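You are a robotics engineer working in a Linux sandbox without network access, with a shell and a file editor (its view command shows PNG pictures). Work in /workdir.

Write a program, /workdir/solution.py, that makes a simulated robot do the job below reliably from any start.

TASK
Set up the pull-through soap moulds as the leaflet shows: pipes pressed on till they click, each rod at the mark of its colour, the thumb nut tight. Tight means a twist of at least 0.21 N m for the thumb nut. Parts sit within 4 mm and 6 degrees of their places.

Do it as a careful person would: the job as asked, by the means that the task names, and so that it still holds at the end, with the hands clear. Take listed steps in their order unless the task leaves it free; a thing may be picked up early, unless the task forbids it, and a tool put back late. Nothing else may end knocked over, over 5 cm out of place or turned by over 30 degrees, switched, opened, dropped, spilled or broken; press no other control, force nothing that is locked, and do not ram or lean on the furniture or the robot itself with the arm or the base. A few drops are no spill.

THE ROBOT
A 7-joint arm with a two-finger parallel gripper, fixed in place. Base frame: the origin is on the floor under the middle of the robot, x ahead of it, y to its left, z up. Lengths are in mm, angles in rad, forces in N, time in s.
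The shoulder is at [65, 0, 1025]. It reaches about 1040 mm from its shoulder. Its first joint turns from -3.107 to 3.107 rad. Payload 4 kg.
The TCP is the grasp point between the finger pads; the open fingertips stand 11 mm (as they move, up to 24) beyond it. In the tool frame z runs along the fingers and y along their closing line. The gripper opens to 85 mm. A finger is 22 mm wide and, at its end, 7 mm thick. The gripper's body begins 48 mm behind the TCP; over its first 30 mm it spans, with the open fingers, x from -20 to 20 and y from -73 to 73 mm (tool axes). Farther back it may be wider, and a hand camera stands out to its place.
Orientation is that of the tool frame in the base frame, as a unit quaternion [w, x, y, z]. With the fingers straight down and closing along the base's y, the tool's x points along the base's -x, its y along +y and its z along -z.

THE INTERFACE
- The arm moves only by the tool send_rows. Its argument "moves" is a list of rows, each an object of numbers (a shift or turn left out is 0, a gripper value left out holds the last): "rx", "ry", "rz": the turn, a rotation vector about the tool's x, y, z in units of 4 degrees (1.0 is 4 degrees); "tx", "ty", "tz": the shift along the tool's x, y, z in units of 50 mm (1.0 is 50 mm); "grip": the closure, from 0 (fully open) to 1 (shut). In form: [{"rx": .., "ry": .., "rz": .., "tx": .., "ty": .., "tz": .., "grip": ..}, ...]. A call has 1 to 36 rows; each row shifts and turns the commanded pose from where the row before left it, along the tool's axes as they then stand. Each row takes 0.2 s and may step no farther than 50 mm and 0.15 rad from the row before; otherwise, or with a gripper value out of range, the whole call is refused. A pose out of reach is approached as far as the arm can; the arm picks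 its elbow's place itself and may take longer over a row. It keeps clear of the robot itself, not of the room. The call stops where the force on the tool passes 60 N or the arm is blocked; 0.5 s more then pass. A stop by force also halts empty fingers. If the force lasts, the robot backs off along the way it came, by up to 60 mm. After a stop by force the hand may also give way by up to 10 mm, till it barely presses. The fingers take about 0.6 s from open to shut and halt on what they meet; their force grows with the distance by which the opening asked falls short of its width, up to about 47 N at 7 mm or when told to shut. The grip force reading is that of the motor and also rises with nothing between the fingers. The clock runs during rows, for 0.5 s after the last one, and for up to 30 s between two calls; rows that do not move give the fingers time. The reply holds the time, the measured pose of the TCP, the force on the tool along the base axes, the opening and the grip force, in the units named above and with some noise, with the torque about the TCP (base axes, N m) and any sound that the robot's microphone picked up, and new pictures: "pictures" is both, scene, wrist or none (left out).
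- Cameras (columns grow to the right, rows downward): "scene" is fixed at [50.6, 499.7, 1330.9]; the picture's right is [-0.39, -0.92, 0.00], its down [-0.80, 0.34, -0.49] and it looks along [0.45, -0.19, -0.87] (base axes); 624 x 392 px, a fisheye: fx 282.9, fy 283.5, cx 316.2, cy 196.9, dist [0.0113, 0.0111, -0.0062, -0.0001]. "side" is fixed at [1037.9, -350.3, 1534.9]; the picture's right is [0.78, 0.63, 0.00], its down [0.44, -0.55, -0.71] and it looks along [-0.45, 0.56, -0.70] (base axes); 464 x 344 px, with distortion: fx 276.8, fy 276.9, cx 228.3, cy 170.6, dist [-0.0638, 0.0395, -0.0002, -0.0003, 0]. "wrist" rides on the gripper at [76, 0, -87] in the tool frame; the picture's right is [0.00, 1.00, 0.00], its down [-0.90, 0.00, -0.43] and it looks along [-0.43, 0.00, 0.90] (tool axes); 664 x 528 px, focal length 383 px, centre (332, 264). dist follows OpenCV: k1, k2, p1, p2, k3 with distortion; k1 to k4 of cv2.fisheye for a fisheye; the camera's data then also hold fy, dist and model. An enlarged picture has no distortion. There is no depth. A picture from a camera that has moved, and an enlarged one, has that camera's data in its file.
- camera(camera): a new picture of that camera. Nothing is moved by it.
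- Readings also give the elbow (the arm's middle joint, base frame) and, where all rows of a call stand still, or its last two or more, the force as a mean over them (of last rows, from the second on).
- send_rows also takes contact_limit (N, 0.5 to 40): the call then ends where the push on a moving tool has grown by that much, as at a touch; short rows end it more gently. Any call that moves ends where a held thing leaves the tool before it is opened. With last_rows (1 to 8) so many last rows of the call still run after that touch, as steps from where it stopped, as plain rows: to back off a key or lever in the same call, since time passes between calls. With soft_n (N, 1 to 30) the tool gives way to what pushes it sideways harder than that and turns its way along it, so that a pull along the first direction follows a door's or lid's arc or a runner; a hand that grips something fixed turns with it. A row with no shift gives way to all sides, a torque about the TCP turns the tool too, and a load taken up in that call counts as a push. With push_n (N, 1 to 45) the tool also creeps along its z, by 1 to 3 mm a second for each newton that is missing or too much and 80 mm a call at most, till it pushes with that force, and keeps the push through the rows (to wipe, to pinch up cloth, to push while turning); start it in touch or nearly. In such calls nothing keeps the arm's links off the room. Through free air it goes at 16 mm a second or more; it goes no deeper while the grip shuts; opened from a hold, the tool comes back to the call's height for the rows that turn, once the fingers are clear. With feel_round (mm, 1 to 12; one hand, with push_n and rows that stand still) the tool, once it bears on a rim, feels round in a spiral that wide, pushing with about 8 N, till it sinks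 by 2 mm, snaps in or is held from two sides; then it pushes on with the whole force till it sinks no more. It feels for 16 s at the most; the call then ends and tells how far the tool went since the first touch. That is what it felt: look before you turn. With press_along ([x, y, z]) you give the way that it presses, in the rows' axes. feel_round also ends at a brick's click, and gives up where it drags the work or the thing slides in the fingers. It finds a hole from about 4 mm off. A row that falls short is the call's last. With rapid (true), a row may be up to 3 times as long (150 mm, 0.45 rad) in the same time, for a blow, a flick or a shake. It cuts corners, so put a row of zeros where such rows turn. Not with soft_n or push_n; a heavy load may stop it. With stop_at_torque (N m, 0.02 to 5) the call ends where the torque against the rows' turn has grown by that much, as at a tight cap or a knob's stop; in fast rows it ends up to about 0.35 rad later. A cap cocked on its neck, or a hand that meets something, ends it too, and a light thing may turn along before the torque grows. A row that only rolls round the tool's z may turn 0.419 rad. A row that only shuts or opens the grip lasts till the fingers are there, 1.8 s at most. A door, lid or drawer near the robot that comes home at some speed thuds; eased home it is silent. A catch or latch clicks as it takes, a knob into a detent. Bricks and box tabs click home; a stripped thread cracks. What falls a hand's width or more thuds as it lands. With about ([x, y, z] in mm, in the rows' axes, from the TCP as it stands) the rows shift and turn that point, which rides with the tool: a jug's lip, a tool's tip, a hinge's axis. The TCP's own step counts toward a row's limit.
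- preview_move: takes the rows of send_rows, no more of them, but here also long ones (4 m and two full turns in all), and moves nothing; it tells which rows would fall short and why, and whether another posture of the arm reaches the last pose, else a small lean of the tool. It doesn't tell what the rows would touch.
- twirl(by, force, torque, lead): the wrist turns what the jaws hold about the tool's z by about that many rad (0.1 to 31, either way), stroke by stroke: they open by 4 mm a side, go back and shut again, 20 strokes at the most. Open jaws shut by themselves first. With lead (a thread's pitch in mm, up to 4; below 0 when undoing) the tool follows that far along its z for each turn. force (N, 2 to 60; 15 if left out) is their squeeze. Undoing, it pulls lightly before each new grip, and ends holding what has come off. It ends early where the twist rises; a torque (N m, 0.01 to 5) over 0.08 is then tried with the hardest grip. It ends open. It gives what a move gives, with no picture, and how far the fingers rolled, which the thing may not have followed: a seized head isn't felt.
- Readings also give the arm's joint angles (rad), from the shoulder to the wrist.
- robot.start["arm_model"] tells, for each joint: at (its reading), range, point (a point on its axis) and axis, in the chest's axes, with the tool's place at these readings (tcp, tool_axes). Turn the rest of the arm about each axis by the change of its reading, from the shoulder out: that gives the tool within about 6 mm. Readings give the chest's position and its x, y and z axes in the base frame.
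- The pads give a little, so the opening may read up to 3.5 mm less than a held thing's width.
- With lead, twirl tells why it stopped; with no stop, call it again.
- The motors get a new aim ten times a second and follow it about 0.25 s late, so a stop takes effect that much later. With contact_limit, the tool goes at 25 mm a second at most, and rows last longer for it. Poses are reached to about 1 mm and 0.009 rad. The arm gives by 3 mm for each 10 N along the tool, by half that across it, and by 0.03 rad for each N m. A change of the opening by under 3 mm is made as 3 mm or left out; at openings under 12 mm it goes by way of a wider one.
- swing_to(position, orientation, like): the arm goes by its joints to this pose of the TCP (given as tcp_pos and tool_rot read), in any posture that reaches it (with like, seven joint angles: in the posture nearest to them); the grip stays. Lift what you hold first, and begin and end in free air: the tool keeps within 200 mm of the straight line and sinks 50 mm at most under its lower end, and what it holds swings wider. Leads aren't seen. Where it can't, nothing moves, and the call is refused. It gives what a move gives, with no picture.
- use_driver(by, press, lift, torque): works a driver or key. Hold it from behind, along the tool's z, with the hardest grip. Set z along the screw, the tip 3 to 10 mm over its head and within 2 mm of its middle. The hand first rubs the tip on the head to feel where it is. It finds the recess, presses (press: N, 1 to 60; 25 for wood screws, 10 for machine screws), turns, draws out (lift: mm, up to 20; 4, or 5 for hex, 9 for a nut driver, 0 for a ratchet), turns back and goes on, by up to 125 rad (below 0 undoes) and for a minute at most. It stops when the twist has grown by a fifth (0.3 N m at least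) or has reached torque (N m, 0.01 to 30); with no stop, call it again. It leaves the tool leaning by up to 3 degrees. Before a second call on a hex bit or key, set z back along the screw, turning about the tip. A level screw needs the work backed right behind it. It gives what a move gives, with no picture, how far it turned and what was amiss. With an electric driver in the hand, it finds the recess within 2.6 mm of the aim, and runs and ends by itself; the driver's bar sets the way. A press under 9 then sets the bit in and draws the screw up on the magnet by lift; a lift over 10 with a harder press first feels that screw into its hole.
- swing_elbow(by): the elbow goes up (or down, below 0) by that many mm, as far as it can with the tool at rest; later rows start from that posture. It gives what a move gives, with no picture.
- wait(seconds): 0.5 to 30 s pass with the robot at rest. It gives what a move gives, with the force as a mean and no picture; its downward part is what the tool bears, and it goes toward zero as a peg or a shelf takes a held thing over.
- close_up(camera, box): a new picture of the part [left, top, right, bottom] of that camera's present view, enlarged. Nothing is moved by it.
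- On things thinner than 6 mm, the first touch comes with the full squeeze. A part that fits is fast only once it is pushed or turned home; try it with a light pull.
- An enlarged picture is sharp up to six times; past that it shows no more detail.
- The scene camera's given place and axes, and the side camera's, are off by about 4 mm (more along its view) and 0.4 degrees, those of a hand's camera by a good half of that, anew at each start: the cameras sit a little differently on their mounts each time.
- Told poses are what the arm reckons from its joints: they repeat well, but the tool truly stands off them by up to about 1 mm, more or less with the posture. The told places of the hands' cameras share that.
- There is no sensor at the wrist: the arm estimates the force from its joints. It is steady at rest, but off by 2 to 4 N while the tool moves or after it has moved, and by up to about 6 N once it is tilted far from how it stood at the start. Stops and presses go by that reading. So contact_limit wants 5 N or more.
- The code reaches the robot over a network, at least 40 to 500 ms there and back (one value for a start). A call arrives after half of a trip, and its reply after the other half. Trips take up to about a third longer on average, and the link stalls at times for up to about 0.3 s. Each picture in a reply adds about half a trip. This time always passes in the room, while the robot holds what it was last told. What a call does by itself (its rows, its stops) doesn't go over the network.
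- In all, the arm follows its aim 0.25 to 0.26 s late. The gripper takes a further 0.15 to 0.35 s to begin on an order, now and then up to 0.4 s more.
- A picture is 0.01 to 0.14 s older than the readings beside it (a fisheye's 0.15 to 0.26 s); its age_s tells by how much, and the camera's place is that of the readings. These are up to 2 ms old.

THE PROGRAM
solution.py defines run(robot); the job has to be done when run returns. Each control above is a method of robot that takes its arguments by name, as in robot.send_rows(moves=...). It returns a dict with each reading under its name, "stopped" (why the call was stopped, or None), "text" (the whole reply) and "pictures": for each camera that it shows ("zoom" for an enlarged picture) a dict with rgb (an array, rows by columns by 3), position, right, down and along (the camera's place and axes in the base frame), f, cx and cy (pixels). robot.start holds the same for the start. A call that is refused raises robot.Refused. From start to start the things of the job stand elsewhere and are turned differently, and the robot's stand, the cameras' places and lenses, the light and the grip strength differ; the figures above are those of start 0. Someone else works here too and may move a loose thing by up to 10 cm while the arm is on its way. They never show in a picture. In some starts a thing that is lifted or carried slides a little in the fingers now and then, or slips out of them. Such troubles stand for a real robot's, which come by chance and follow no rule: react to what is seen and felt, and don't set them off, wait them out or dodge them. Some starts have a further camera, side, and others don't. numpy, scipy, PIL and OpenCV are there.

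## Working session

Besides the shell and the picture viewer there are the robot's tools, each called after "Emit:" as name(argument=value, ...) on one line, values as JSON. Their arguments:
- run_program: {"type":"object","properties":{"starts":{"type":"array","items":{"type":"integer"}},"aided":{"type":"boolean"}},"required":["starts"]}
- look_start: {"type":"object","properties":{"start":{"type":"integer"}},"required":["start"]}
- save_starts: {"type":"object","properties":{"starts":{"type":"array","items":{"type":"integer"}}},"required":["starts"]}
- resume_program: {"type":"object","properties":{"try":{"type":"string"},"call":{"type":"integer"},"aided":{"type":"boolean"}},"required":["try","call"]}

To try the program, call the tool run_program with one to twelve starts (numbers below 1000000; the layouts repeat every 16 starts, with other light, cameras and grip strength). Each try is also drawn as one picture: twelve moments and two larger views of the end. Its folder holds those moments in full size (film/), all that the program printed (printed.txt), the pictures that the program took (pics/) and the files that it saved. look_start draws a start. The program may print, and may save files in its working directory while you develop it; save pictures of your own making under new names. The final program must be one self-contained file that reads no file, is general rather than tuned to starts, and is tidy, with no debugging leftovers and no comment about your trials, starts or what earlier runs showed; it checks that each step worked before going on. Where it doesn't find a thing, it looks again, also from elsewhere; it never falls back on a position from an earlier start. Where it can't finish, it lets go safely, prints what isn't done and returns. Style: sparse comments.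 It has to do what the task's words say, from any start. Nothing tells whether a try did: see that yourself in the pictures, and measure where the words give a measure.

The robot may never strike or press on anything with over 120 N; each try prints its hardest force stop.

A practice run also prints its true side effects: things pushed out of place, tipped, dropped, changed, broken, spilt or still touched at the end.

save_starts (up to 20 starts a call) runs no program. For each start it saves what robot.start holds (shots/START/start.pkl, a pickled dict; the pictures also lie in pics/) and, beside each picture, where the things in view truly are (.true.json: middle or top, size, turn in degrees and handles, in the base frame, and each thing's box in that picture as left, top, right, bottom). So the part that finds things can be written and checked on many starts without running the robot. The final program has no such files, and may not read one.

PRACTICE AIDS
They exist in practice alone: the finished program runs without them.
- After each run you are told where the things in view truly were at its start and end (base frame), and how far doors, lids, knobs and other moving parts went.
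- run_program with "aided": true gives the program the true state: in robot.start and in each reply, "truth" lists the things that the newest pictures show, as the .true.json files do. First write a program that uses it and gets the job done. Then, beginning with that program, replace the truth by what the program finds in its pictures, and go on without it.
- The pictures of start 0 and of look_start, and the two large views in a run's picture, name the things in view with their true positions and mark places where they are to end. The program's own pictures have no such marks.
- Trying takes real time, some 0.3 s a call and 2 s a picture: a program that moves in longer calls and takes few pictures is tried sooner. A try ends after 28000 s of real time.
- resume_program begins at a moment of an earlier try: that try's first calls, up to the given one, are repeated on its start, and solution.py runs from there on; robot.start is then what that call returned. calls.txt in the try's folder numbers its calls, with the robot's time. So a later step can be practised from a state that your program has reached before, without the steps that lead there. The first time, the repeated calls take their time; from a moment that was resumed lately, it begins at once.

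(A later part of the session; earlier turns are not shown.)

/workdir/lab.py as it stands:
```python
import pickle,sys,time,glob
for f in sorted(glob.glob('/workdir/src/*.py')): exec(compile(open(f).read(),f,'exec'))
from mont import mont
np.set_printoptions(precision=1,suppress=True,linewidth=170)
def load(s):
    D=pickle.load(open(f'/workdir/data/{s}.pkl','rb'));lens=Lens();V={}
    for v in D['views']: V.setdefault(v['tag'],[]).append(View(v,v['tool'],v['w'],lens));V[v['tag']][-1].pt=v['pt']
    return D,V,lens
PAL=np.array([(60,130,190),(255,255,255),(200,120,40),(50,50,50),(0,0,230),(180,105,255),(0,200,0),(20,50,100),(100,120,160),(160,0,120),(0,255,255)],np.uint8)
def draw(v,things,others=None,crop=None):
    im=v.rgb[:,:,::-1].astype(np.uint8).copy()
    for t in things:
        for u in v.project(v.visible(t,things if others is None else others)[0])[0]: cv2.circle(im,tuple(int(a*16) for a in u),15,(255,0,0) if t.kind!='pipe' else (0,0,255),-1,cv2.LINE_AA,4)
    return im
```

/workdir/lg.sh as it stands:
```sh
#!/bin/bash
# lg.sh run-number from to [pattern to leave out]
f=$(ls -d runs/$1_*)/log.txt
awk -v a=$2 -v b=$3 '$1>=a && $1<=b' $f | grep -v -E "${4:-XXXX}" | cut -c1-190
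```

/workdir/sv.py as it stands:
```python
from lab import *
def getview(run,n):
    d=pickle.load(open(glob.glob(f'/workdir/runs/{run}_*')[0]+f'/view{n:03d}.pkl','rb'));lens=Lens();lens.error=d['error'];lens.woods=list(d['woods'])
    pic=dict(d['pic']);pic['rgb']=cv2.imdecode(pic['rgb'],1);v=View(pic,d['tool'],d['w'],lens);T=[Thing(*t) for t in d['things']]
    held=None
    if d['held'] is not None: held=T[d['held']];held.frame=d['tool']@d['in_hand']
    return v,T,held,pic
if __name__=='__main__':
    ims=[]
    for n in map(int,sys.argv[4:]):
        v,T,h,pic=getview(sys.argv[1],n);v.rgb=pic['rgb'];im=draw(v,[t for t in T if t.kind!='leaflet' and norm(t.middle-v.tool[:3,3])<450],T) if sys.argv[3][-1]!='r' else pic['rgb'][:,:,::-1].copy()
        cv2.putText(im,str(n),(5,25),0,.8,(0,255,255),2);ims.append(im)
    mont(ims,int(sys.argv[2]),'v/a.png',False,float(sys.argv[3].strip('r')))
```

Emit:
run_program(starts=[28])

```text
start 28: the program crashed; ended at 528 s after 162 calls; force stops 0; side effects: none; picture: runs/015_start28/film.png
truly, at the start (base frame, mm): column stand middle [505.0, 320.0, 832.0], turned -153.0 degrees; pipe bung middle [374.0, 139.0, 755.0], turned -94.0 degrees; pipe bung middle [263.0, 286.0, 755.0], turned -155.0 degrees; pipe bung middle [430.0, 543.0, 755.0], turned 91.0 degrees; pink pull rod middle [712.0, 132.0, 822.0], turned -42.0 degrees; green pull rod middle [639.0, 172.0, 822.0], turned -174.0 degrees; brown pull rod middle [796.0, 93.0, 822.0], turned 143.0 degrees; three-armed yoke middle [607.0, 38.0, 764.0], turned -42.0 degrees; clear pipe middle [28.0, 556.0, 768.0], turned -36.0 degrees; clear pipe middle [192.0, 510.0, 808.0], turned -45.0 degrees; clear pipe middle [291.0, 573.0, 776.0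], turned -68.0 degrees; thumb nut middle [768.0, -26.0, 750.0], turned 138.0 degrees; pull rod board middle [645.0, 58.0, 749.0], turned -42.0 degrees
truly, at the end (base frame, mm): column stand middle [502.0, 398.0, 832.0], turned -152.0 degrees; pipe bung middle [465.0, 135.0, 755.0], turned -89.0 degrees; pipe bung middle [537.0, 369.0, 781.0], turned -113.0 degrees; pipe bung middle [430.0, 543.0, 755.0], turned 91.0 degrees; pink pull rod middle [712.0, 132.0, 822.0], turned -42.0 degrees; green pull rod middle [639.0, 172.0, 822.0], turned -174.0 degrees; brown pull rod middle [796.0, 93.0, 822.0], turned 143.0 degrees; three-armed yoke middle [607.0, 38.0, 764.0], turned -42.0 degrees; clear pipe middle [28.0, 556.0, 768.0], turned -36.0 degrees; clear pipe middle [192.0, 510.0, 808.0], turned -45.0 degrees; clear pipe middle [291.0, 573.0, 776.0], turned -68.0 degrees; thumb nut middle [768.0, -26.0, 750.0], turned 138.0 degrees; pull rod board middle [645.0, 58.0, 749.0], turned -42.0 degrees; pipe board middle [227.0, 474.0, 744.0], turned -45.0 degrees; pull-through mould leaflet middle [697.0, 519.0, 873.0], turned -43.0 degrees
the bung would not go in
the bung would not go in
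the bung would not go in
the bung would not go in
the bung would not go in
the bung has slipped out of the fingers
Traceback (most recent call last):
  File "solution.py", line 1444, in run
    _run(Proxy(robot))
    ~~~~^^^^^^^^^^^^^^
  File "solution.py", line 1363, in run
    Job(robot).do()
    ~~~~~~~~~~~~~^^
  File "solution.py", line 1359, in do
    self.fit_part(kind, socket)
    ~~~~~~~~~~~~~^^^^^^^^^^^^^^
  File "solution.py", line 1433, in fp
    SKIP[0] = None; save_state(self, f'{kind}{socket}'); return _fp(self, kind, socket)
                                                                ~~~^^^^^^^^^^^^^^^^^^^^
  File "solution.py", line 1346, in fit_part
    raise Trouble(f"the {kind} could not be fitted")
<run_path>.Trouble: the bung could not be fitted
```

```bash
cd /workdir && ./lg.sh 015 70 260 stage | head -50; python sv.py 015 3 0.8 13 14 15 16 17 18
```

```text
 102.4 confirm [<bung [262.3 286.6 757.8] t0.9 s0.74> [v13]] -> True
 111.7 in_fingers v14 bung s 0.71 d [-0.3 -0.1  1.5] rot [-0.   0.2 -0. ] w 55.70
 111.7 pick [<bung [262.2 286.6 786.1] t0.7 s0.71> [535.7 368.2 759.3]] -> None
 119.4 in_fingers v15 bung s 0.71 d [-0.5  0.5  0.6] rot [-0.1 -0.1  0. ] w 55.70
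 119.4 confirm [<stand [504.4 319.4 771.3] t0.0 s0.77> [v16] [30 30 3 0.02 0.02 30]] -> False
 121.9 in_fingers v17 bung s 0.71 d [ 0.3 -0.  -0.1] rot [-0.   0.1 -0. ] w 55.70
 125.7    reply stopped in row 8: touch {} tcp [537.  368.5 800. ] F [ 0.8 -0.4  1.1] w 55.70 
 125.7 lower [[535.7 368.2 759.3] -2 1.00] -> 8.17
 142.9    reply  {'the tool went since the first touch': [-1.5, -3.1, 0.0]} tcp [535.1 365.4 799.8] F [ 2.9 -0.7  8.9] w 55.70 
 142.9 felt 7.97 [ 2.9 -0.7  8.9] t: 142.9 | tcp_pos: [535.1, 365.4, 799.8] | tool_rot: [-0.001, 0.986, 0.165, 0.001] | wrist_force: [2.9, -0.7, 8.9] | mean force: [1.89, -1.35, 7.73] | wris
 144.2    reply stopped in row 3: touch {} tcp [535.  365.2 799.8] F [1.5 0.  0.3] w 55.70 
 144.2 lower [[535.7 368.2 759.3] -3 3.00] -> 7.97
 161.4    reply  {'the tool went since the first touch': [2.4, 2.0, 0.0]} tcp [537.9 367.4 799.6] F [-1.6 -1.1  9.2] w 55.70 
 161.4 felt 7.77 [-1.6 -1.1  9.2] t: 161.4 | tcp_pos: [537.9, 367.4, 799.6] | tool_rot: [-0.001, 0.988, 0.153, 0.003] | wrist_force: [-1.6, -1.1, 9.2] | mean force: [1.12, -1.16, 7.8] | wris
 162.7    reply stopped in row 3: touch {} tcp [538.  366.5 799.8] F [ 1.3 -0.6  0.6] w 55.70 
 162.7 lower [[535.7 368.2 759.3] -3 3.00] -> 7.97
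 179.9    reply  {'the tool went since the first touch': [2.1, -3.2, 0.0]} tcp [540.3 363.3 799.6] F [1.6 1.9 7.5] w 55.70 
 179.9 felt 7.76 [1.6 1.9 7.5] t: 179.9 | tcp_pos: [540.3, 363.3, 799.6] | tool_rot: [-0.004, 0.991, 0.137, 0.006] | wrist_force: [1.6, 1.9, 7.5] | mean force: [0.63, -0.76, 7.39] | wrist_to
 181.2    reply stopped in row 3: touch {} tcp [539.7 363.  799.6] F [ 0.8 -0.6  0.2] w 55.70 
 181.2 lower [[535.7 368.2 759.3] -3 3.00] -> 7.77
 187.1 in_fingers v18 bung s 0.70 d [-0.2 -1.4  4.2] rot [-2.4 -1.1  0. ] w 52.50
 187.1 confirm [<stand [504.4 319.4 771.3] t0.0 s0.77> [v19] [30 30 3 0.02 0.02 30]] -> False
 189.4 in_fingers v20 bung s 0.72 d [ 0.   0.1 -0. ] rot [-0.5  0.2 -0. ] w 52.50
 193.0    reply stopped in row 6: touch {} tcp [537.  366.4 804.4] F [ 0.3 -1.4  0.9] w 52.50 
 193.0 lower [[535.7 368.2 759.3] -2 1.00] -> 8.45
 210.2    reply  {'the tool went since the first touch': [2.3, 0.1, -0.1]} tcp [539.3 366.5 804.2] F [0.6 1.2 6.8] w 52.50 
 210.2 felt 8.26 [0.6 1.2 6.8] t: 210.2 | tcp_pos: [539.3, 366.5, 804.2] | tool_rot: [-0.03, 0.987, 0.156, 0.007] | wrist_force: [0.6, 1.2, 6.8] | mean force: [0.83, -1.39, 7.11] | wrist_tor
 211.5    reply stopped in row 3: touch {} tcp [539.4 366.6 804.2] F [ 0.8 -1.  -0.4] w 52.50 
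 211.5 lower [[535.7 368.2 759.3] -3 3.00] -> 8.26
 228.7    reply  {'the tool went since the first touch': [2.8, -2.9, 0.0]} tcp [542.5 363.7 804.1] F [0.6 1.3 6.3] w 52.50 
 228.7 felt 8.17 [0.6 1.3 6.3] t: 228.7 | tcp_pos: [542.5, 363.7, 804.1] | tool_rot: [-0.032, 0.988, 0.147, 0.014] | wrist_force: [0.6, 1.3, 6.3] | mean force: [0.03, -0.72, 7.23] | wrist_to
 229.9    reply stopped in row 3: touch {} tcp [541.6 363.5 804.3] F [-0.2 -1.3 -0.3] w 52.50 
 229.9 lower [[535.7 368.2 759.3] -3 3.00] -> 8.36
 247.2    reply  {'the tool went since the first touch': [2.2, -2.9, 0.2]} tcp [543.3 359.1 804.4] F [0.9 1.1 7.5] w 52.50 
 247.2 felt 8.48 [0.9 1.1 7.5] t: 247.2 | tcp_pos: [543.3, 359.1, 804.4] | tool_rot: [-0.035, 0.989, 0.146, 0.013] | wrist_force: [0.9, 1.1, 7.5] | mean force: [0.45, -0.93, 6.92] | wrist_to
 248.4    reply stopped in row 3: touch {} tcp [542.1 358.3 804.3] F [ 0.3 -0.6 -0.1] w 52.50 
 248.4 lower [[535.7 368.2 759.3] -3 3.00] -> 8.36
 257.1 in_fingers v21 bung s 0.71 d [ 0.1 -0.2  0.2] rot [ 0.3 -1.3  0.1] w 52.50
 257.1 confirm [<stand [504.4 319.4 771.3] t0.0 s0.77> [v22] [30 30 3 0.02 0.02 30]] -> False
 259.7 in_fingers v23 bung s 0.66 d [-0.  -0.2 -0.1] rot [ 0.1 -0.2  0. ] w 52.50
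```

View /workdir/v/a.png

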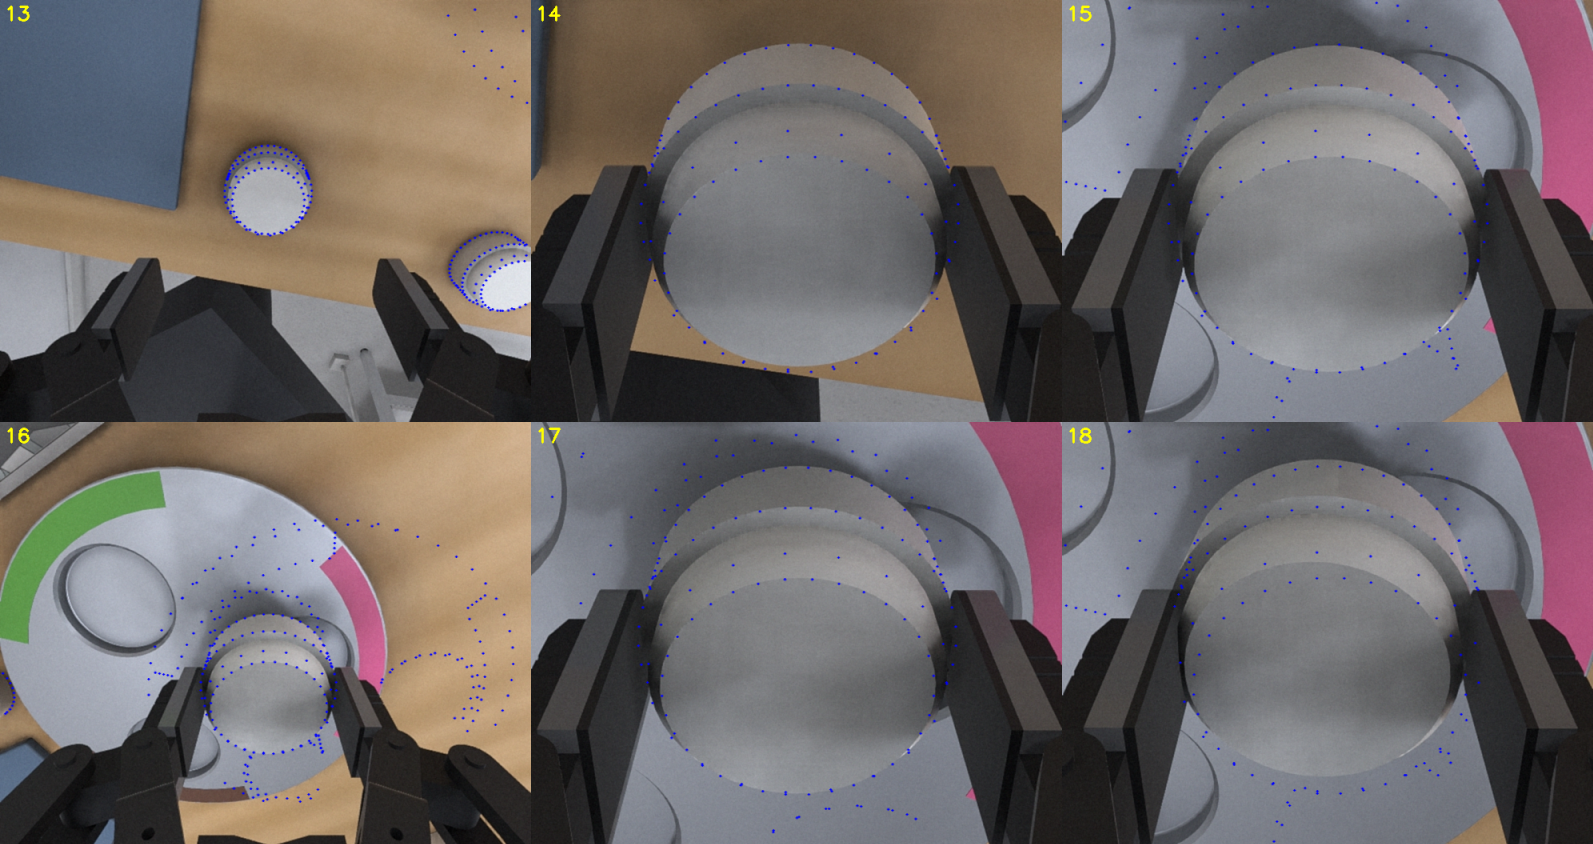

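```bash
cd /workdir; ls; wc -l src/*; cat mk.sh; cat dev.py; cat src/a_shapes.py
```

```text
c1.py
data
dev.py
devlib.py
dv.py
e1.py
e2.py
e3.py
e4.py
g1.py
g2.py
g3.py
g4.py
geo.py
lab.py
lg.sh
mk.sh
mont.py
o1.txt
o2.txt
par.sh
pics
runs
shots
solution.py
src
start0
sv.py
t1.py
t2.py
t3.py
t4.py
t5.py
t6.py
t7.py
t8.py
t9.py
truth_util.py
v
  220 src/a_shapes.py
  269 src/b_arm.py
  339 src/c_vision.py
  194 src/d_eyes.py
  341 src/e_job.py
 1363 total
#!/bin/bash
# mk.sh [extra files]: concatenates src/*.py and the extras into solution.py
cd /workdir; cat src/*.py "$@" > solution.py


# ==== dev hooks
import pickle, time
np.set_printoptions(precision=1, suppress=True, linewidth=170)
LOG = open('log.txt', 'w'); NV = [0]; T0 = time.time(); ARM = [None]
def log(*a):
    LOG.write('%6.1f ' % (ARM[0].reply['t'] if ARM[0] else 0) + ' '.join(('%.2f' % x if isinstance(x, (float, np.floating)) else str(x)) for x in a) + '\n'); LOG.flush()
def brief(x):
    if isinstance(x, Thing): return f'<{x.name} {x.middle} t{tilt(x.frame):.1f} s{x.score:.2f}>'
    if isinstance(x, np.ndarray): return str(x[:3, 3]) if x.shape == (4, 4) else str(x) if x.size < 8 else '..'
    if isinstance(x, View): return f'v{x.number}'
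    if isinstance(x, (list, tuple)): return '[' + ' '.join(brief(y) for y in x[:10]) + ']'
    if isinstance(x, dict): return '{}'
    if isinstance(x, (float, np.floating)): return '%.2f' % x
    return str(x)[:40]
def trace(cls, *names):
    for n in names:
        def make(n, f):
            def g(self, *a, **k):
                try: r = f(self, *a, **k)
                except Trouble as e:
                    log('!!', n, brief(a), repr(e)); raise
                log(n, brief(a), '->', brief(r)); return r
            return g
        if hasattr(cls, n): setattr(cls, n, make(n, getattr(cls, n)))
_note = Arm.note
def note(self, r):
    ARM[0] = self; _note(self, r)
    extra = {k: r[k] for k in r if k not in ('stopped', 'text', 't', 'tcp_pos', 'tool_rot', 'wrist_force', 'wrist_torque', 'grip_width', 'grasp_force', 'joint angles', 'elbow', 'pictures', 'truth', 'arm_model', 'chest position', 'chest axes', 'mean force') and not k.startswith(('joints allow', 'stopped'))}
    if r.get('stopped') or extra or 'out of reach' in r['text']: log('   reply', (r.get('stopped') or '').replace('the force on the tool changed by as much as was asked', 'touch').replace("; the commanded pose now lies on the row's line, as far along as the tool got", ''), extra, 'tcp', self.tool[:3, 3], 'F', self.force, 'w', self.opening, 'REACH' if 'out of reach' in r['text'] else '')
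    open('replies.txt', 'a').write(r['text'] + '\n\n')
    return r
Arm.note = note
_vinit = View.__init__
def vinit(self, picture, tool, opening, lens):
    _vinit(self, picture, tool, opening, lens); self.number = NV[0]; NV[0] += 1
    a = ARM[0]
    pic = dict(picture); pic['rgb'] = cv2.imencode('.png', picture['rgb'])[1]
    pickle.dump(dict(pic=pic, tool=tool, w=opening, error=lens.error, woods=lens.woods, things=[(t.kind, t.frame, t.colour, t.fitted) for t in a.room.things], held=a.room.things.index(a.held) if a.held in a.room.things else None, in_hand=a.in_hand), open(f'view{self.number:03d}.pkl', 'wb'))
View.__init__ = vinit
trace(Eyes, 'find', 'confirm', 'seek')
_inf = Eyes.in_fingers
def inf(self, view):
    a = self.arm; old = a.in_hand.copy(); r = _inf(self, view); c = UP * LENGTHS[a.held.kind] / 2
    log('in_fingers', brief(view), a.held.name, 's', a.held.score, 'd', apply(a.in_hand, c) - apply(old, c), 'rot', np.degrees(np.cross(old[:3, 2], a.in_hand[:3, 2])), 'w', a.opening); return r
Eyes.in_fingers = inf
_cal = Eyes.calibrate
def cal(self, views):
    _cal(self, views); log('calibrated', self.lens.error[:3, 3], np.degrees(rotvec(self.lens.error[:3, :3])).round(2).tolist(), 'level', self.room.level, self.marks)
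Eyes.calibrate = cal
if 'Job' in globals(): trace(Job, 'pick', 'set_down', 'lower', 'check', 'make_room')

class Proxy:
    def __init__(s, r): s._r = r; s.n = 0
    def __getattr__(s, k):
        f = getattr(s._r, k)
        if k in ('start', 'Refused'): return f
        def g(**a):
            s.n += 1; return f(**a)
        return g
def save_state(job, name):
    e, r = job.eyes, job.room
    pickle.dump(dict(room={k: v for k, v in vars(r).items() if k != 'things'}, things=[vars(t) for t in r.things], lens=vars(e.lens), marks=e.marks, aim=job.arm.aim), open(f'state_{name}.pkl', 'wb'))
    log('== state', name, 'call', job.arm.robot.n)
_fp = Job.fit_part
SKIP = [None]
def fp(self, kind, socket):
    if SKIP[0] and SKIP[0] != f'{kind}{socket}': return
    SKIP[0] = None; save_state(self, f'{kind}{socket}'); return _fp(self, kind, socket)
Job.fit_part = fp
_run = run
def run(robot):
    import glob, os
    if robot.start['t'] > 1:
        num, name = open('/workdir/resume.txt').read().split(); SKIP[0] = name
        d = pickle.load(open(glob.glob(f'/workdir/runs/{num}_*')[0] + f'/state_{name}.pkl', 'rb'))
        def begin(self):
            vars(self.room).update(d['room']); self.room.things = [Thing(**t) for t in d['things']]; vars(self.eyes.lens).update(d['lens']); self.eyes.marks = d['marks']; self.arm.aim = d['aim']
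        Job.begin = begin
    _run(Proxy(robot))
"""Sets up the pull-through soap moulds: bungs, pipes, rods, yoke, thumb nut.

Lengths are in mm. A pose is a 4x4 matrix. A part's frame has its origin in the
middle of its underside and z along its axis, as it stands in the finished mould.
"""
import functools
import itertools
from dataclasses import dataclass, field

import cv2
import numpy as np
from numpy.linalg import inv, norm
from scipy.spatial.transform import Rotation

UP = np.array([0.0, 0.0, 1.0])
THIRDS = np.radians([0, 120, 240])
COLOURS = ("brown", "pink", "green")

BENCH_GUESS = 740.0
BOARD = 8.0
STAND_TOP, SOCKET_FLOOR, SOCKET_RING = 24.0, 18.0, 58.0
SHOULDER_Z, STUD_TOP, PITCH = 155.0, 183.0, 1.25


class Trouble(Exception):
    """A step did not work out."""


class NoWay(Trouble):
    """The arm cannot get to a pose."""


class Slipped(Trouble):
    """The held thing has left the fingers."""


# ---------------------------------------------------------------- poses

def pose(turn=None, at=(0, 0, 0)):
    out = np.eye(4)
    if turn is not None:
        out[:3, :3] = turn
    out[:3, 3] = at
    return out


def shift(x=0.0, y=0.0, z=0.0):
    return pose(at=(x, y, z))


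def spin(axis, angle):
    i, j = {"x": (1, 2), "y": (2, 0), "z": (0, 1)}[axis]
    out = np.eye(4)
    out[i, i] = out[j, j] = np.cos(angle)
    out[j, i], out[i, j] = np.sin(angle), -np.sin(angle)
    return out


def apply(frame, points):
    return np.asarray(points, float) @ frame[:3, :3].T + frame[:3, 3]


def unit(v):
    return v / (norm(v, axis=-1, keepdims=True) + 1e-12)


def heading(angle):
    return np.stack([np.cos(angle), np.sin(angle), np.zeros_like(angle)], -1)


def rotvec(turn):
    return Rotation.from_matrix(turn).as_rotvec()


def turn_of(vector):
    return Rotation.from_rotvec(vector).as_matrix()


def blend(a, b, share):
    turn = a[:3, :3] @ turn_of(share * rotvec(a[:3, :3].T @ b[:3, :3]))
    return pose(turn, a[:3, 3] + share * (b[:3, 3] - a[:3, 3]))


def tilt(frame):
    return np.degrees(np.arccos(np.clip(frame[2, 2], -1, 1)))


def levelled(frame):
    """The frame turned the shortest way till its z points up."""
    axis = unit(np.cross(frame[:3, 2], UP))
    return pose(turn_of(axis * np.radians(tilt(frame))) @ frame[:3, :3], frame[:3, 3])


def squared(frame):
    """The frame turned about its z till its y lies level."""
    return frame @ spin("z", np.arctan2(frame[2, 1], frame[2, 0]))


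# ---------------------------------------------------------------- solids

def cylinder(radius, z0, z1, x=0.0, y=0.0):
    """A solid: middle, half sizes, turn about z, and whether it is round."""
    return [x, y, (z0 + z1) / 2, radius, radius, (z1 - z0) / 2, 0, 1]


def box(x0, x1, y0, y1, z0, z1, angle=0.0):
    middle = apply(spin("z", angle), [(x0 + x1) / 2, (y0 + y1) / 2, (z0 + z1) / 2])
    return [*middle, abs(x1 - x0) / 2, abs(y1 - y0) / 2, abs(z1 - z0) / 2, angle, 0]


def in_axes_of(solids, v):
    c, s = np.cos(solids[:, 6]), np.sin(solids[:, 6])
    return v[..., 0] * c + v[..., 1] * s, v[..., 1] * c - v[..., 0] * s, v[..., 2] + 0 * c


def distance(solids, points):
    """The least signed distance of the points from the solids."""
    if not len(points):
        return np.inf
    x, y, z = in_axes_of(solids, points[:, None] - solids[:, :3])
    is_round = solids[:, 7] > 0
    gaps = np.stack([np.where(is_round, np.hypot(x, y), abs(x)) - solids[:, 3],
                     np.where(is_round, -1e3, abs(y) - solids[:, 4]), abs(z) - solids[:, 5]])
    return float((norm(np.maximum(gaps, 0), axis=0) + np.minimum(gaps.max(0), 0)).min())


def shadowed(solids, points, eye, inset=0.5):
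    """Which points the solids hide from the eye."""
    start = in_axes_of(solids, points[:, None] - solids[:, :3])
    way = [w + 1e-9 for w in in_axes_of(solids, (eye - points)[:, None])]
    half = solids[:, 3:6].T - inset
    ends = np.sort([[(k * h - s) / w for s, w, h in zip(start, way, half)] for k in (-1, 1)], 0)
    enter, leave = ends[0].max(0), ends[1].min(0)
    a, b = way[0] ** 2 + way[1] ** 2, start[0] * way[0] + start[1] * way[1]
    root = np.sqrt(np.maximum(b * b - a * (start[0] ** 2 + start[1] ** 2 - half[0] ** 2), 0))
    is_round = solids[:, 7] > 0
    enter = np.where(is_round, np.maximum(enter, (-b - root) / a), enter)
    leave = np.where(is_round, np.minimum(leave, (-b + root) / a), leave)
    return (np.maximum(enter, 0) < np.minimum(leave, 1)).any(1)


def skin(solids, step=8.0):
    """Points spread over the surfaces of the solids."""
    out = []
    for *middle, hx, hy, hz, angle, is_round in solids:
        xs, ys, zs = (np.linspace(-h, h, int(2 * h / step) + 2) for h in (hx, hy, hz))
        grid = np.stack(np.meshgrid(xs, ys, zs), -1).reshape(-1, 3)
        if is_round:
            ring = hx * heading(np.linspace(0, 2 * np.pi, int(8 * hx / step) + 5)[:-1])
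            caps = grid[(abs(grid[:, 2]) == hz) & (norm(grid[:, :2], axis=1) < hx)]
            grid = np.vstack([caps] + [ring + UP * z for z in zs])
        else:
            grid = grid[(abs(grid) == (hx, hy, hz)).any(1)]
        out.append(apply(shift(*middle) @ spin("z", angle), grid))
    return np.vstack(out)


SOLIDS = {kind: np.array(solids, float) for kind, solids in {
    "stand": [cylinder(106, 0, SOCKET_FLOOR), cylinder(8, SOCKET_FLOOR, SHOULDER_Z),
              cylinder(4, SHOULDER_Z, STUD_TOP), cylinder(106, SOCKET_FLOOR, STAND_TOP)],
    "bung": [cylinder(28, 0, 18), cylinder(24.7, 18, 27), cylinder(22, 27, 30)],
    "pipe": [cylinder(28, 0, 120)],
    "rod": [cylinder(24, 0, 4), cylinder(2.5, 4, 104), cylinder(6, 104, 145), cylinder(3, 145, 149)],
    "yoke": [box(0, 92, -12, 12, 0, 12, a) for a in THIRDS],
    "nut": [cylinder(9, 0, 7), cylinder(16, 7, 20)],
    "leaflet": [box(-210, 210, 0.577 * z - 6, 190, z, z + 33) for z in range(0, 264, 33)],
}.items()}
SKINS = {kind: skin(solids, 24 if kind == "leaflet" else 8) for kind, solids in SOLIDS.items()}

WIDTHS = {"bung": 56.0, "pipe": 56.0, "rod": 12.0, "yoke": 24.0, "nut": 33.0}
LENGTHS = {kind: points[:, 2].max() for kind, points in SKINS.items()}


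@dataclass(eq=False)
class Thing:
    kind: str
    frame: np.ndarray
    colour: str = ""
    fitted: bool = False
    score: float = 0.0
    tries: dict = field(default_factory=dict)

    @property
    def name(self):
        return f"{self.colour} {self.kind}".strip()

    @property
    def middle(self):
        return apply(self.frame, UP * (30 if self.kind == "stand" else LENGTHS[self.kind] / 2))

    def cloud(self):
        return apply(self.frame, SKINS[self.kind])


# ---------------------------------------------------------------- the hand

FULL_OPEN = 85.0


def fingertip(opening):
    """How far the fingertips stand beyond the TCP."""
    return np.sqrt(57.15 ** 2 - (opening / 2 - 6) ** 2) - 32.6


def hand_solids(opening):
    y, tip = opening / 2, fingertip(opening)
    solids = []
    for side in (-1, 1):
        solids += [box(-11, 11, side * y, side * (y + 8), tip - 14, tip),
                   box(-11, 11, side * y, side * (y + 14), tip - 38, tip - 14),
                   box(-16, 16, side * (y - 3), side * (y + 26), tip - 50, tip - 38),
                   box(-20, 20, side * (y * 0.6 - 3), side * (y * 0.6 + 48), tip - 64, tip - 50)]
    solids += [box(-20, 20, -63 - y / 4, 63 + y / 4, -92, -48), cylinder(38, -310, -92),
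               box(-54, -33, -20, 20, -120, -80), box(35, 98, -22, 22, -122, -76),
               box(30, 75, -47, 47, -160, -132)]
    return np.array(solids, float)


def corners(solids):
    return skin(solids, 1e3)
```

```bash
cd /workdir; cat src/b_arm.py
```

```text
# ---------------------------------------------------------------- kinematics

SHOULDER = np.array([60.0, 0.0, 1025.0])
UPPER_ARM, FOREARM, HAND = 420.8, 314.3, 309.5
REACH = 722.0
JOINT_ROOM = np.array([2.9, 2.05, 2.9, 2.42, 2.9, 1.93, 2.85])
SWIVELS = np.array([0, -0.2, 0.2, -0.4, 0.4, -0.6, 0.6, -0.8, 0.8])
OWN_BODY = np.array([cylinder(25, 700, 1500, -60, 170), box(-50, 25, 100, 240, 1475, 1535),
                     box(-120, 160, -130, 220, 600, 745)], float)
OWN_COLUMN = np.array([cylinder(55, 740, 1090, *SHOULDER[:2])], float)


def bearing(point):
    return np.arctan2(point[1] - SHOULDER[1], point[0] - SHOULDER[0])


def radius_of(point):
    return norm(np.asarray(point)[:2] - SHOULDER[:2])


def forward(q):
    """The tool's pose, and points along the arm from the shoulder to the TCP."""
    upper = shift(*SHOULDER) @ spin("z", q[0]) @ spin("y", q[1]) @ shift(z=UPPER_ARM)
    lower = upper @ spin("z", -q[2]) @ spin("y", q[3]) @ shift(z=FOREARM)
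    tool = lower @ spin("z", -q[4]) @ spin("y", q[5]) @ spin("z", np.pi - q[6]) @ shift(z=HAND)
    joints = [SHOULDER, upper[:3, 3], lower[:3, 3], tool[:3, 3]]
    return tool, np.vstack([np.linspace(a, b, 7) for a, b in zip(joints, joints[1:])])


def clear_of_itself(q):
    spine = forward(q)[1]
    return (distance(OWN_BODY[:2], spine) > 80 and distance(OWN_BODY[2:], spine) > 40
            and distance(OWN_COLUMN, spine[14:]) > 75)


def roll_pitch_roll(m):
    first = np.arctan2(m[1, 2], m[0, 2])
    for a in (first, first - np.copysign(np.pi, first)):
        rest = spin("z", -a)[:3, :3] @ m[:3, :3]
        yield a, np.arctan2(rest[0, 2], rest[2, 2]), np.arctan2(rest[1, 0], rest[1, 1])


def postures(tool):
    """Joint angles that reach the pose, those with the elbow highest first."""
    wrist = tool[:3, 3] - HAND * tool[:3, 2] - SHOULDER
    span = norm(wrist)
    if not 280 < span < REACH:
        return
    elbow = np.arccos((span ** 2 - UPPER_ARM ** 2 - FOREARM ** 2) / (2 * UPPER_ARM * FOREARM))
    pitch = (np.arctan2(norm(wrist[:2]), wrist[2])
             - np.arctan2(FOREARM * np.sin(elbow), UPPER_ARM + FOREARM * np.cos(elbow)))
    upright = spin("z", np.arctan2(wrist[1], wrist[0])) @ spin("y", pitch)
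    for swivel in SWIVELS:
        upper = pose(turn_of(wrist / span * swivel)) @ upright
        a, b, c = min(roll_pitch_roll(upper), key=lambda e: abs(e[2]))
        rest = (upper @ spin("y", elbow))[:3, :3].T @ tool[:3, :3] * (-1, -1, 1)
        for d, e, f in sorted(roll_pitch_roll(rest), key=lambda e: abs(e[0])):
            q = np.array([a, b, -c, elbow, -d, e, -f])
            if (abs(q) < JOINT_ROOM).all() and abs(e) > 0.2 and abs(d) < 2.2 and clear_of_itself(q):
                yield q


def posture(tool):
    return next(postures(tool), None)


def within_reach(tool):
    """The pose, drawn level towards the robot as far as its reach asks."""
    wrist = tool[:3, 3] - HAND * tool[:3, 2] - SHOULDER
    room = np.sqrt(max((REACH - 4) ** 2 - wrist[2] ** 2, 0))
    return shift(*(-unit(wrist[:2]) * max(norm(wrist[:2]) - room, 0))) @ tool


def hand_pose(at, azimuth, lean, roll=0.0):
    """Fingers down and leaning outward; with no roll the camera is on the outer side."""
    return (shift(*at) @ spin("z", azimuth) @ spin("y", -np.radians(lean))
            @ spin("z", np.radians(roll)) @ spin("x", np.pi))


# ---------------------------------------------------------------- the room

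class Room:
    """What stands on and around the bench; up to the height `unknown` there may be more."""

    def __init__(self):
        self.level = BENCH_GUESS
        self.unknown = 280.0
        self.things = []
        self.walls = self.bare = self.spots = np.zeros((0, 3))
        self.flats = np.zeros((0, 8))

    def all_of(self, kind):
        return [t for t in self.things if t.kind == kind]

    def obstacles(self, but=()):
        return np.vstack([self.walls] + [t.cloud() for t in self.things if t not in but])

    def clearance(self, tool, opening, cloud, load=None):
        """How far the hand, and a load (kind, pose in the hand), keep from the cloud."""
        solids = hand_solids(opening)
        local = apply(inv(tool), cloud)
        local = local[(abs(local - (20, 0, -60)) < (190, 150, 280)).all(1)]
        gap = distance(solids, local[(abs(local - (20, 0, -140)) < (115, 110, 200)).all(1)])
        if load:
            gap = min(gap, distance(SOLIDS[load[0]], apply(inv(load[1]), local)))
        return gap

    def headroom(self, tool, opening, load=None):
        points = corners(hand_solids(opening))
        if load:
            points = np.vstack([points, apply(load[1], SKINS[load[0]])])
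        return apply(tool, points)[:, 2].min() - self.level - self.unknown

    def tip_room(self, tool, opening, but):
        """How far the corners of the hand keep from the bench and all that is on it."""
        points = apply(tool, corners(hand_solids(opening)))
        gaps = [points[:, 2].min() - self.level]
        near = self.flats[norm(self.flats[:, :2] - tool[:2, 3], axis=1) < 130]
        if len(near):
            gaps.append(distance(near, points[points[:, 2] < self.level + 30]))
        return min(gaps + [distance(SOLIDS[t.kind], apply(inv(t.frame), points))
                           for t in self.things if t is not but and norm(t.middle - tool[:3, 3]) < 260])

    def free_places(self, radius, thing):
        """Handy places on bare wood with that much room round them, the best first."""
        cells = (self.bare[:, :2] // 8).astype(int) + 200
        free = np.zeros((400, 400), np.uint8)
        free[tuple(cells.T)] = 1
        free[tuple((self.obstacles(but=[thing])[:, :2] // 8).astype(int).clip(-200, 199).T + 200)] = 0
        space = 8 * cv2.distanceTransform(free, cv2.DIST_L2, 5)[tuple(cells.T)] - 6
        reach = norm((self.bare - SHOULDER)[:, :2], axis=1)
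        merit = (np.minimum(space, radius + 55) - 0.4 * np.maximum(abs(reach - 450) - 110, 0)
                 - 0.04 * norm(self.bare - thing.middle, axis=1))
        places = []
        for k in np.argsort(-merit):
            if space[k] > radius and len(places) < 7 and all(norm(self.bare[k] - p) > 70 for p in places):
                places.append(self.bare[k])
        return places


# ---------------------------------------------------------------- the arm

class Arm:
    """Moves the robot, and keeps track of its aim and of what it holds."""

    def __init__(self, robot, room):
        self.robot, self.room = robot, room
        self.held, self.in_hand = None, None
        self.note(robot.start)
        self.aim = self.tool.copy()

    def note(self, reply):
        w, x, y, z = reply["tool_rot"]
        self.tool = pose(Rotation.from_quat([x, y, z, w]).as_matrix(), reply["tcp_pos"])
        self.joints = np.array(reply["joint angles"])
        self.opening = reply["grip_width"]
        self.force = np.array(reply["wrist_force"])
        self.torque = np.array(reply["wrist_torque"])
        self.reply = reply
        if self.held and ("left the tool" in (reply["stopped"] or "") or self.opening < WIDTHS[self.held.kind] - 5):
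            self.aim = self.tool.copy()
            raise Slipped(f"the {self.held.name} has slipped out of the fingers")
        return reply

    @property
    def load(self):
        return (self.held.kind, self.in_hand) if self.held else None

    def rows(self, moves, **options):
        return self.note(self.robot.send_rows(moves=moves, pictures="none", **options))

    def line(self, goal, step=30.0, **options):
        """Goes straight to the pose; tells whether it got there."""
        start = self.aim
        way, turn = goal[:3, 3] - start[:3, 3], rotvec(start[:3, :3].T @ goal[:3, :3])
        count = int(np.clip(np.ceil(max(norm(way) / step, norm(turn) / 0.1)), 1, 36))
        keys = ("tx", "ty", "tz", "rx", "ry", "rz")
        moves = []
        for k in range(count):
            along = blend(start, goal, k / count)[:3, :3].T @ way / 50
            moves.append(dict(zip(keys, (np.r_[along, np.degrees(turn) / 4] / count).tolist())))
        reply = self.rows(moves, **options)
        if "out of reach" in reply["text"]:
            self.aim = self.tool.copy()
            return False
        if reply["stopped"]:
            share = (self.tool[:3, 3] - start[:3, 3]) @ way / (way @ way + 1e-9)
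            self.aim = blend(start, goal, share) if norm(way) > 1 else self.tool.copy()
            return False
        self.aim = goal
        return True

    def push(self, force, seconds=2.4, **options):
        reply = self.rows([{}] * int(seconds / 0.2), push_n=force, **options)
        self.aim = self.tool.copy()
        return reply

    def grip(self, opening):
        closure = float(np.clip(1 - opening / FULL_OPEN, 0, 1))
        return self.rows([{"grip": closure}])

    def swing(self, goal, q):
        x, y, z, w = Rotation.from_matrix(goal[:3, :3]).as_quat().tolist()
        try:
            reply = self.robot.swing_to(position=goal[:3, 3].tolist(), orientation=[w, x, y, z],
                                        like=q.tolist())
        except self.robot.Refused:
            return False
        self.note(reply)
        self.aim = self.tool.copy() if reply["stopped"] else goal
        if reply["stopped"]:
            raise Trouble(f"the arm was stopped on its way: {reply['stopped']}")
        return True

    def passable(self, tools, cloud, margin):
        room = self.room
        return all(room.headroom(t, self.opening, self.load) > margin
                   and room.clearance(t, self.opening, cloud, self.load) > margin for t in tools)

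    def swing_is_clear(self, start, end, cloud):
        qs = np.linspace(start, end, int(abs(end - start).max() / 0.07) + 3)
        if not all(clear_of_itself(q) for q in qs[2:]):
            return False
        tools = [forward(q)[0] for q in qs]
        path = np.array([t[:3, 3] for t in tools])
        if min(path[0, 2], path[-1, 2]) - path[:, 2].min() > 30:
            return False
        if norm(path - np.linspace(path[0], path[-1], len(path)), axis=1).max() > 170:
            return False
        return self.passable(tools, cloud, 18)

    def routes(self, goal, detours=24):
        """Ways to the pose: (lift, postures to swing through, pose above the goal)."""
        room = self.room
        cloud = room.obstacles(but=[self.held])
        legs = []
        for height in (0, 60, 120, 180, 215, 290):
            lift, above = (within_reach(
                shift(z=max(height - room.headroom(t, self.opening, self.load), 0)) @ t)
                for t in (self.aim, goal))
            first = self.joints
            if norm(lift - self.aim) > 1:
                first = min(postures(lift), key=lambda q: norm(q - self.joints), default=None)
            if (first is not None and self.passable([lift, above], cloud, 18)
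                    and self.passable([blend(goal, above, s) for s in np.linspace(0, 1, 6)], cloud, 3)):
                legs += [(lift, first, last, above) for last in itertools.islice(postures(above), 3)]
        bumps = np.random.default_rng(0).normal(size=(detours, 7)) * (0.3, 0.7, 1, 0.7, 1, 1, 0)
        for k, bump in enumerate(bumps):
            for lift, first, last, above in legs:
                stops = np.linspace(first, last, 2 if k == 0 else 4 - k % 2)
                stops[1:-1] += bump * 0.5 * (k > 2) * np.sqrt(k / detours)
                if (abs(stops[1:]) < JOINT_ROOM).all() and all(
                        self.swing_is_clear(a, b, cloud) for a, b in zip(stops, stops[1:])):
                    yield lift, stops[1:], above

    def travel(self, goal):
        """Goes to the pose through free air."""
        for _ in range(2):
            for lift, stops, above in itertools.islice(self.routes(goal), 4):
                if norm(lift - self.aim) > 1 and not self.line(lift):
                    break
                poses = [forward(q)[0] for q in stops[:-1]] + [above]
                if all(self.swing(t, q) for t, q in zip(poses, stops)):
                    if norm(goal - above) < 1 or self.line(goal):
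                        return
                    break
        raise NoWay("found no way for the arm")
```

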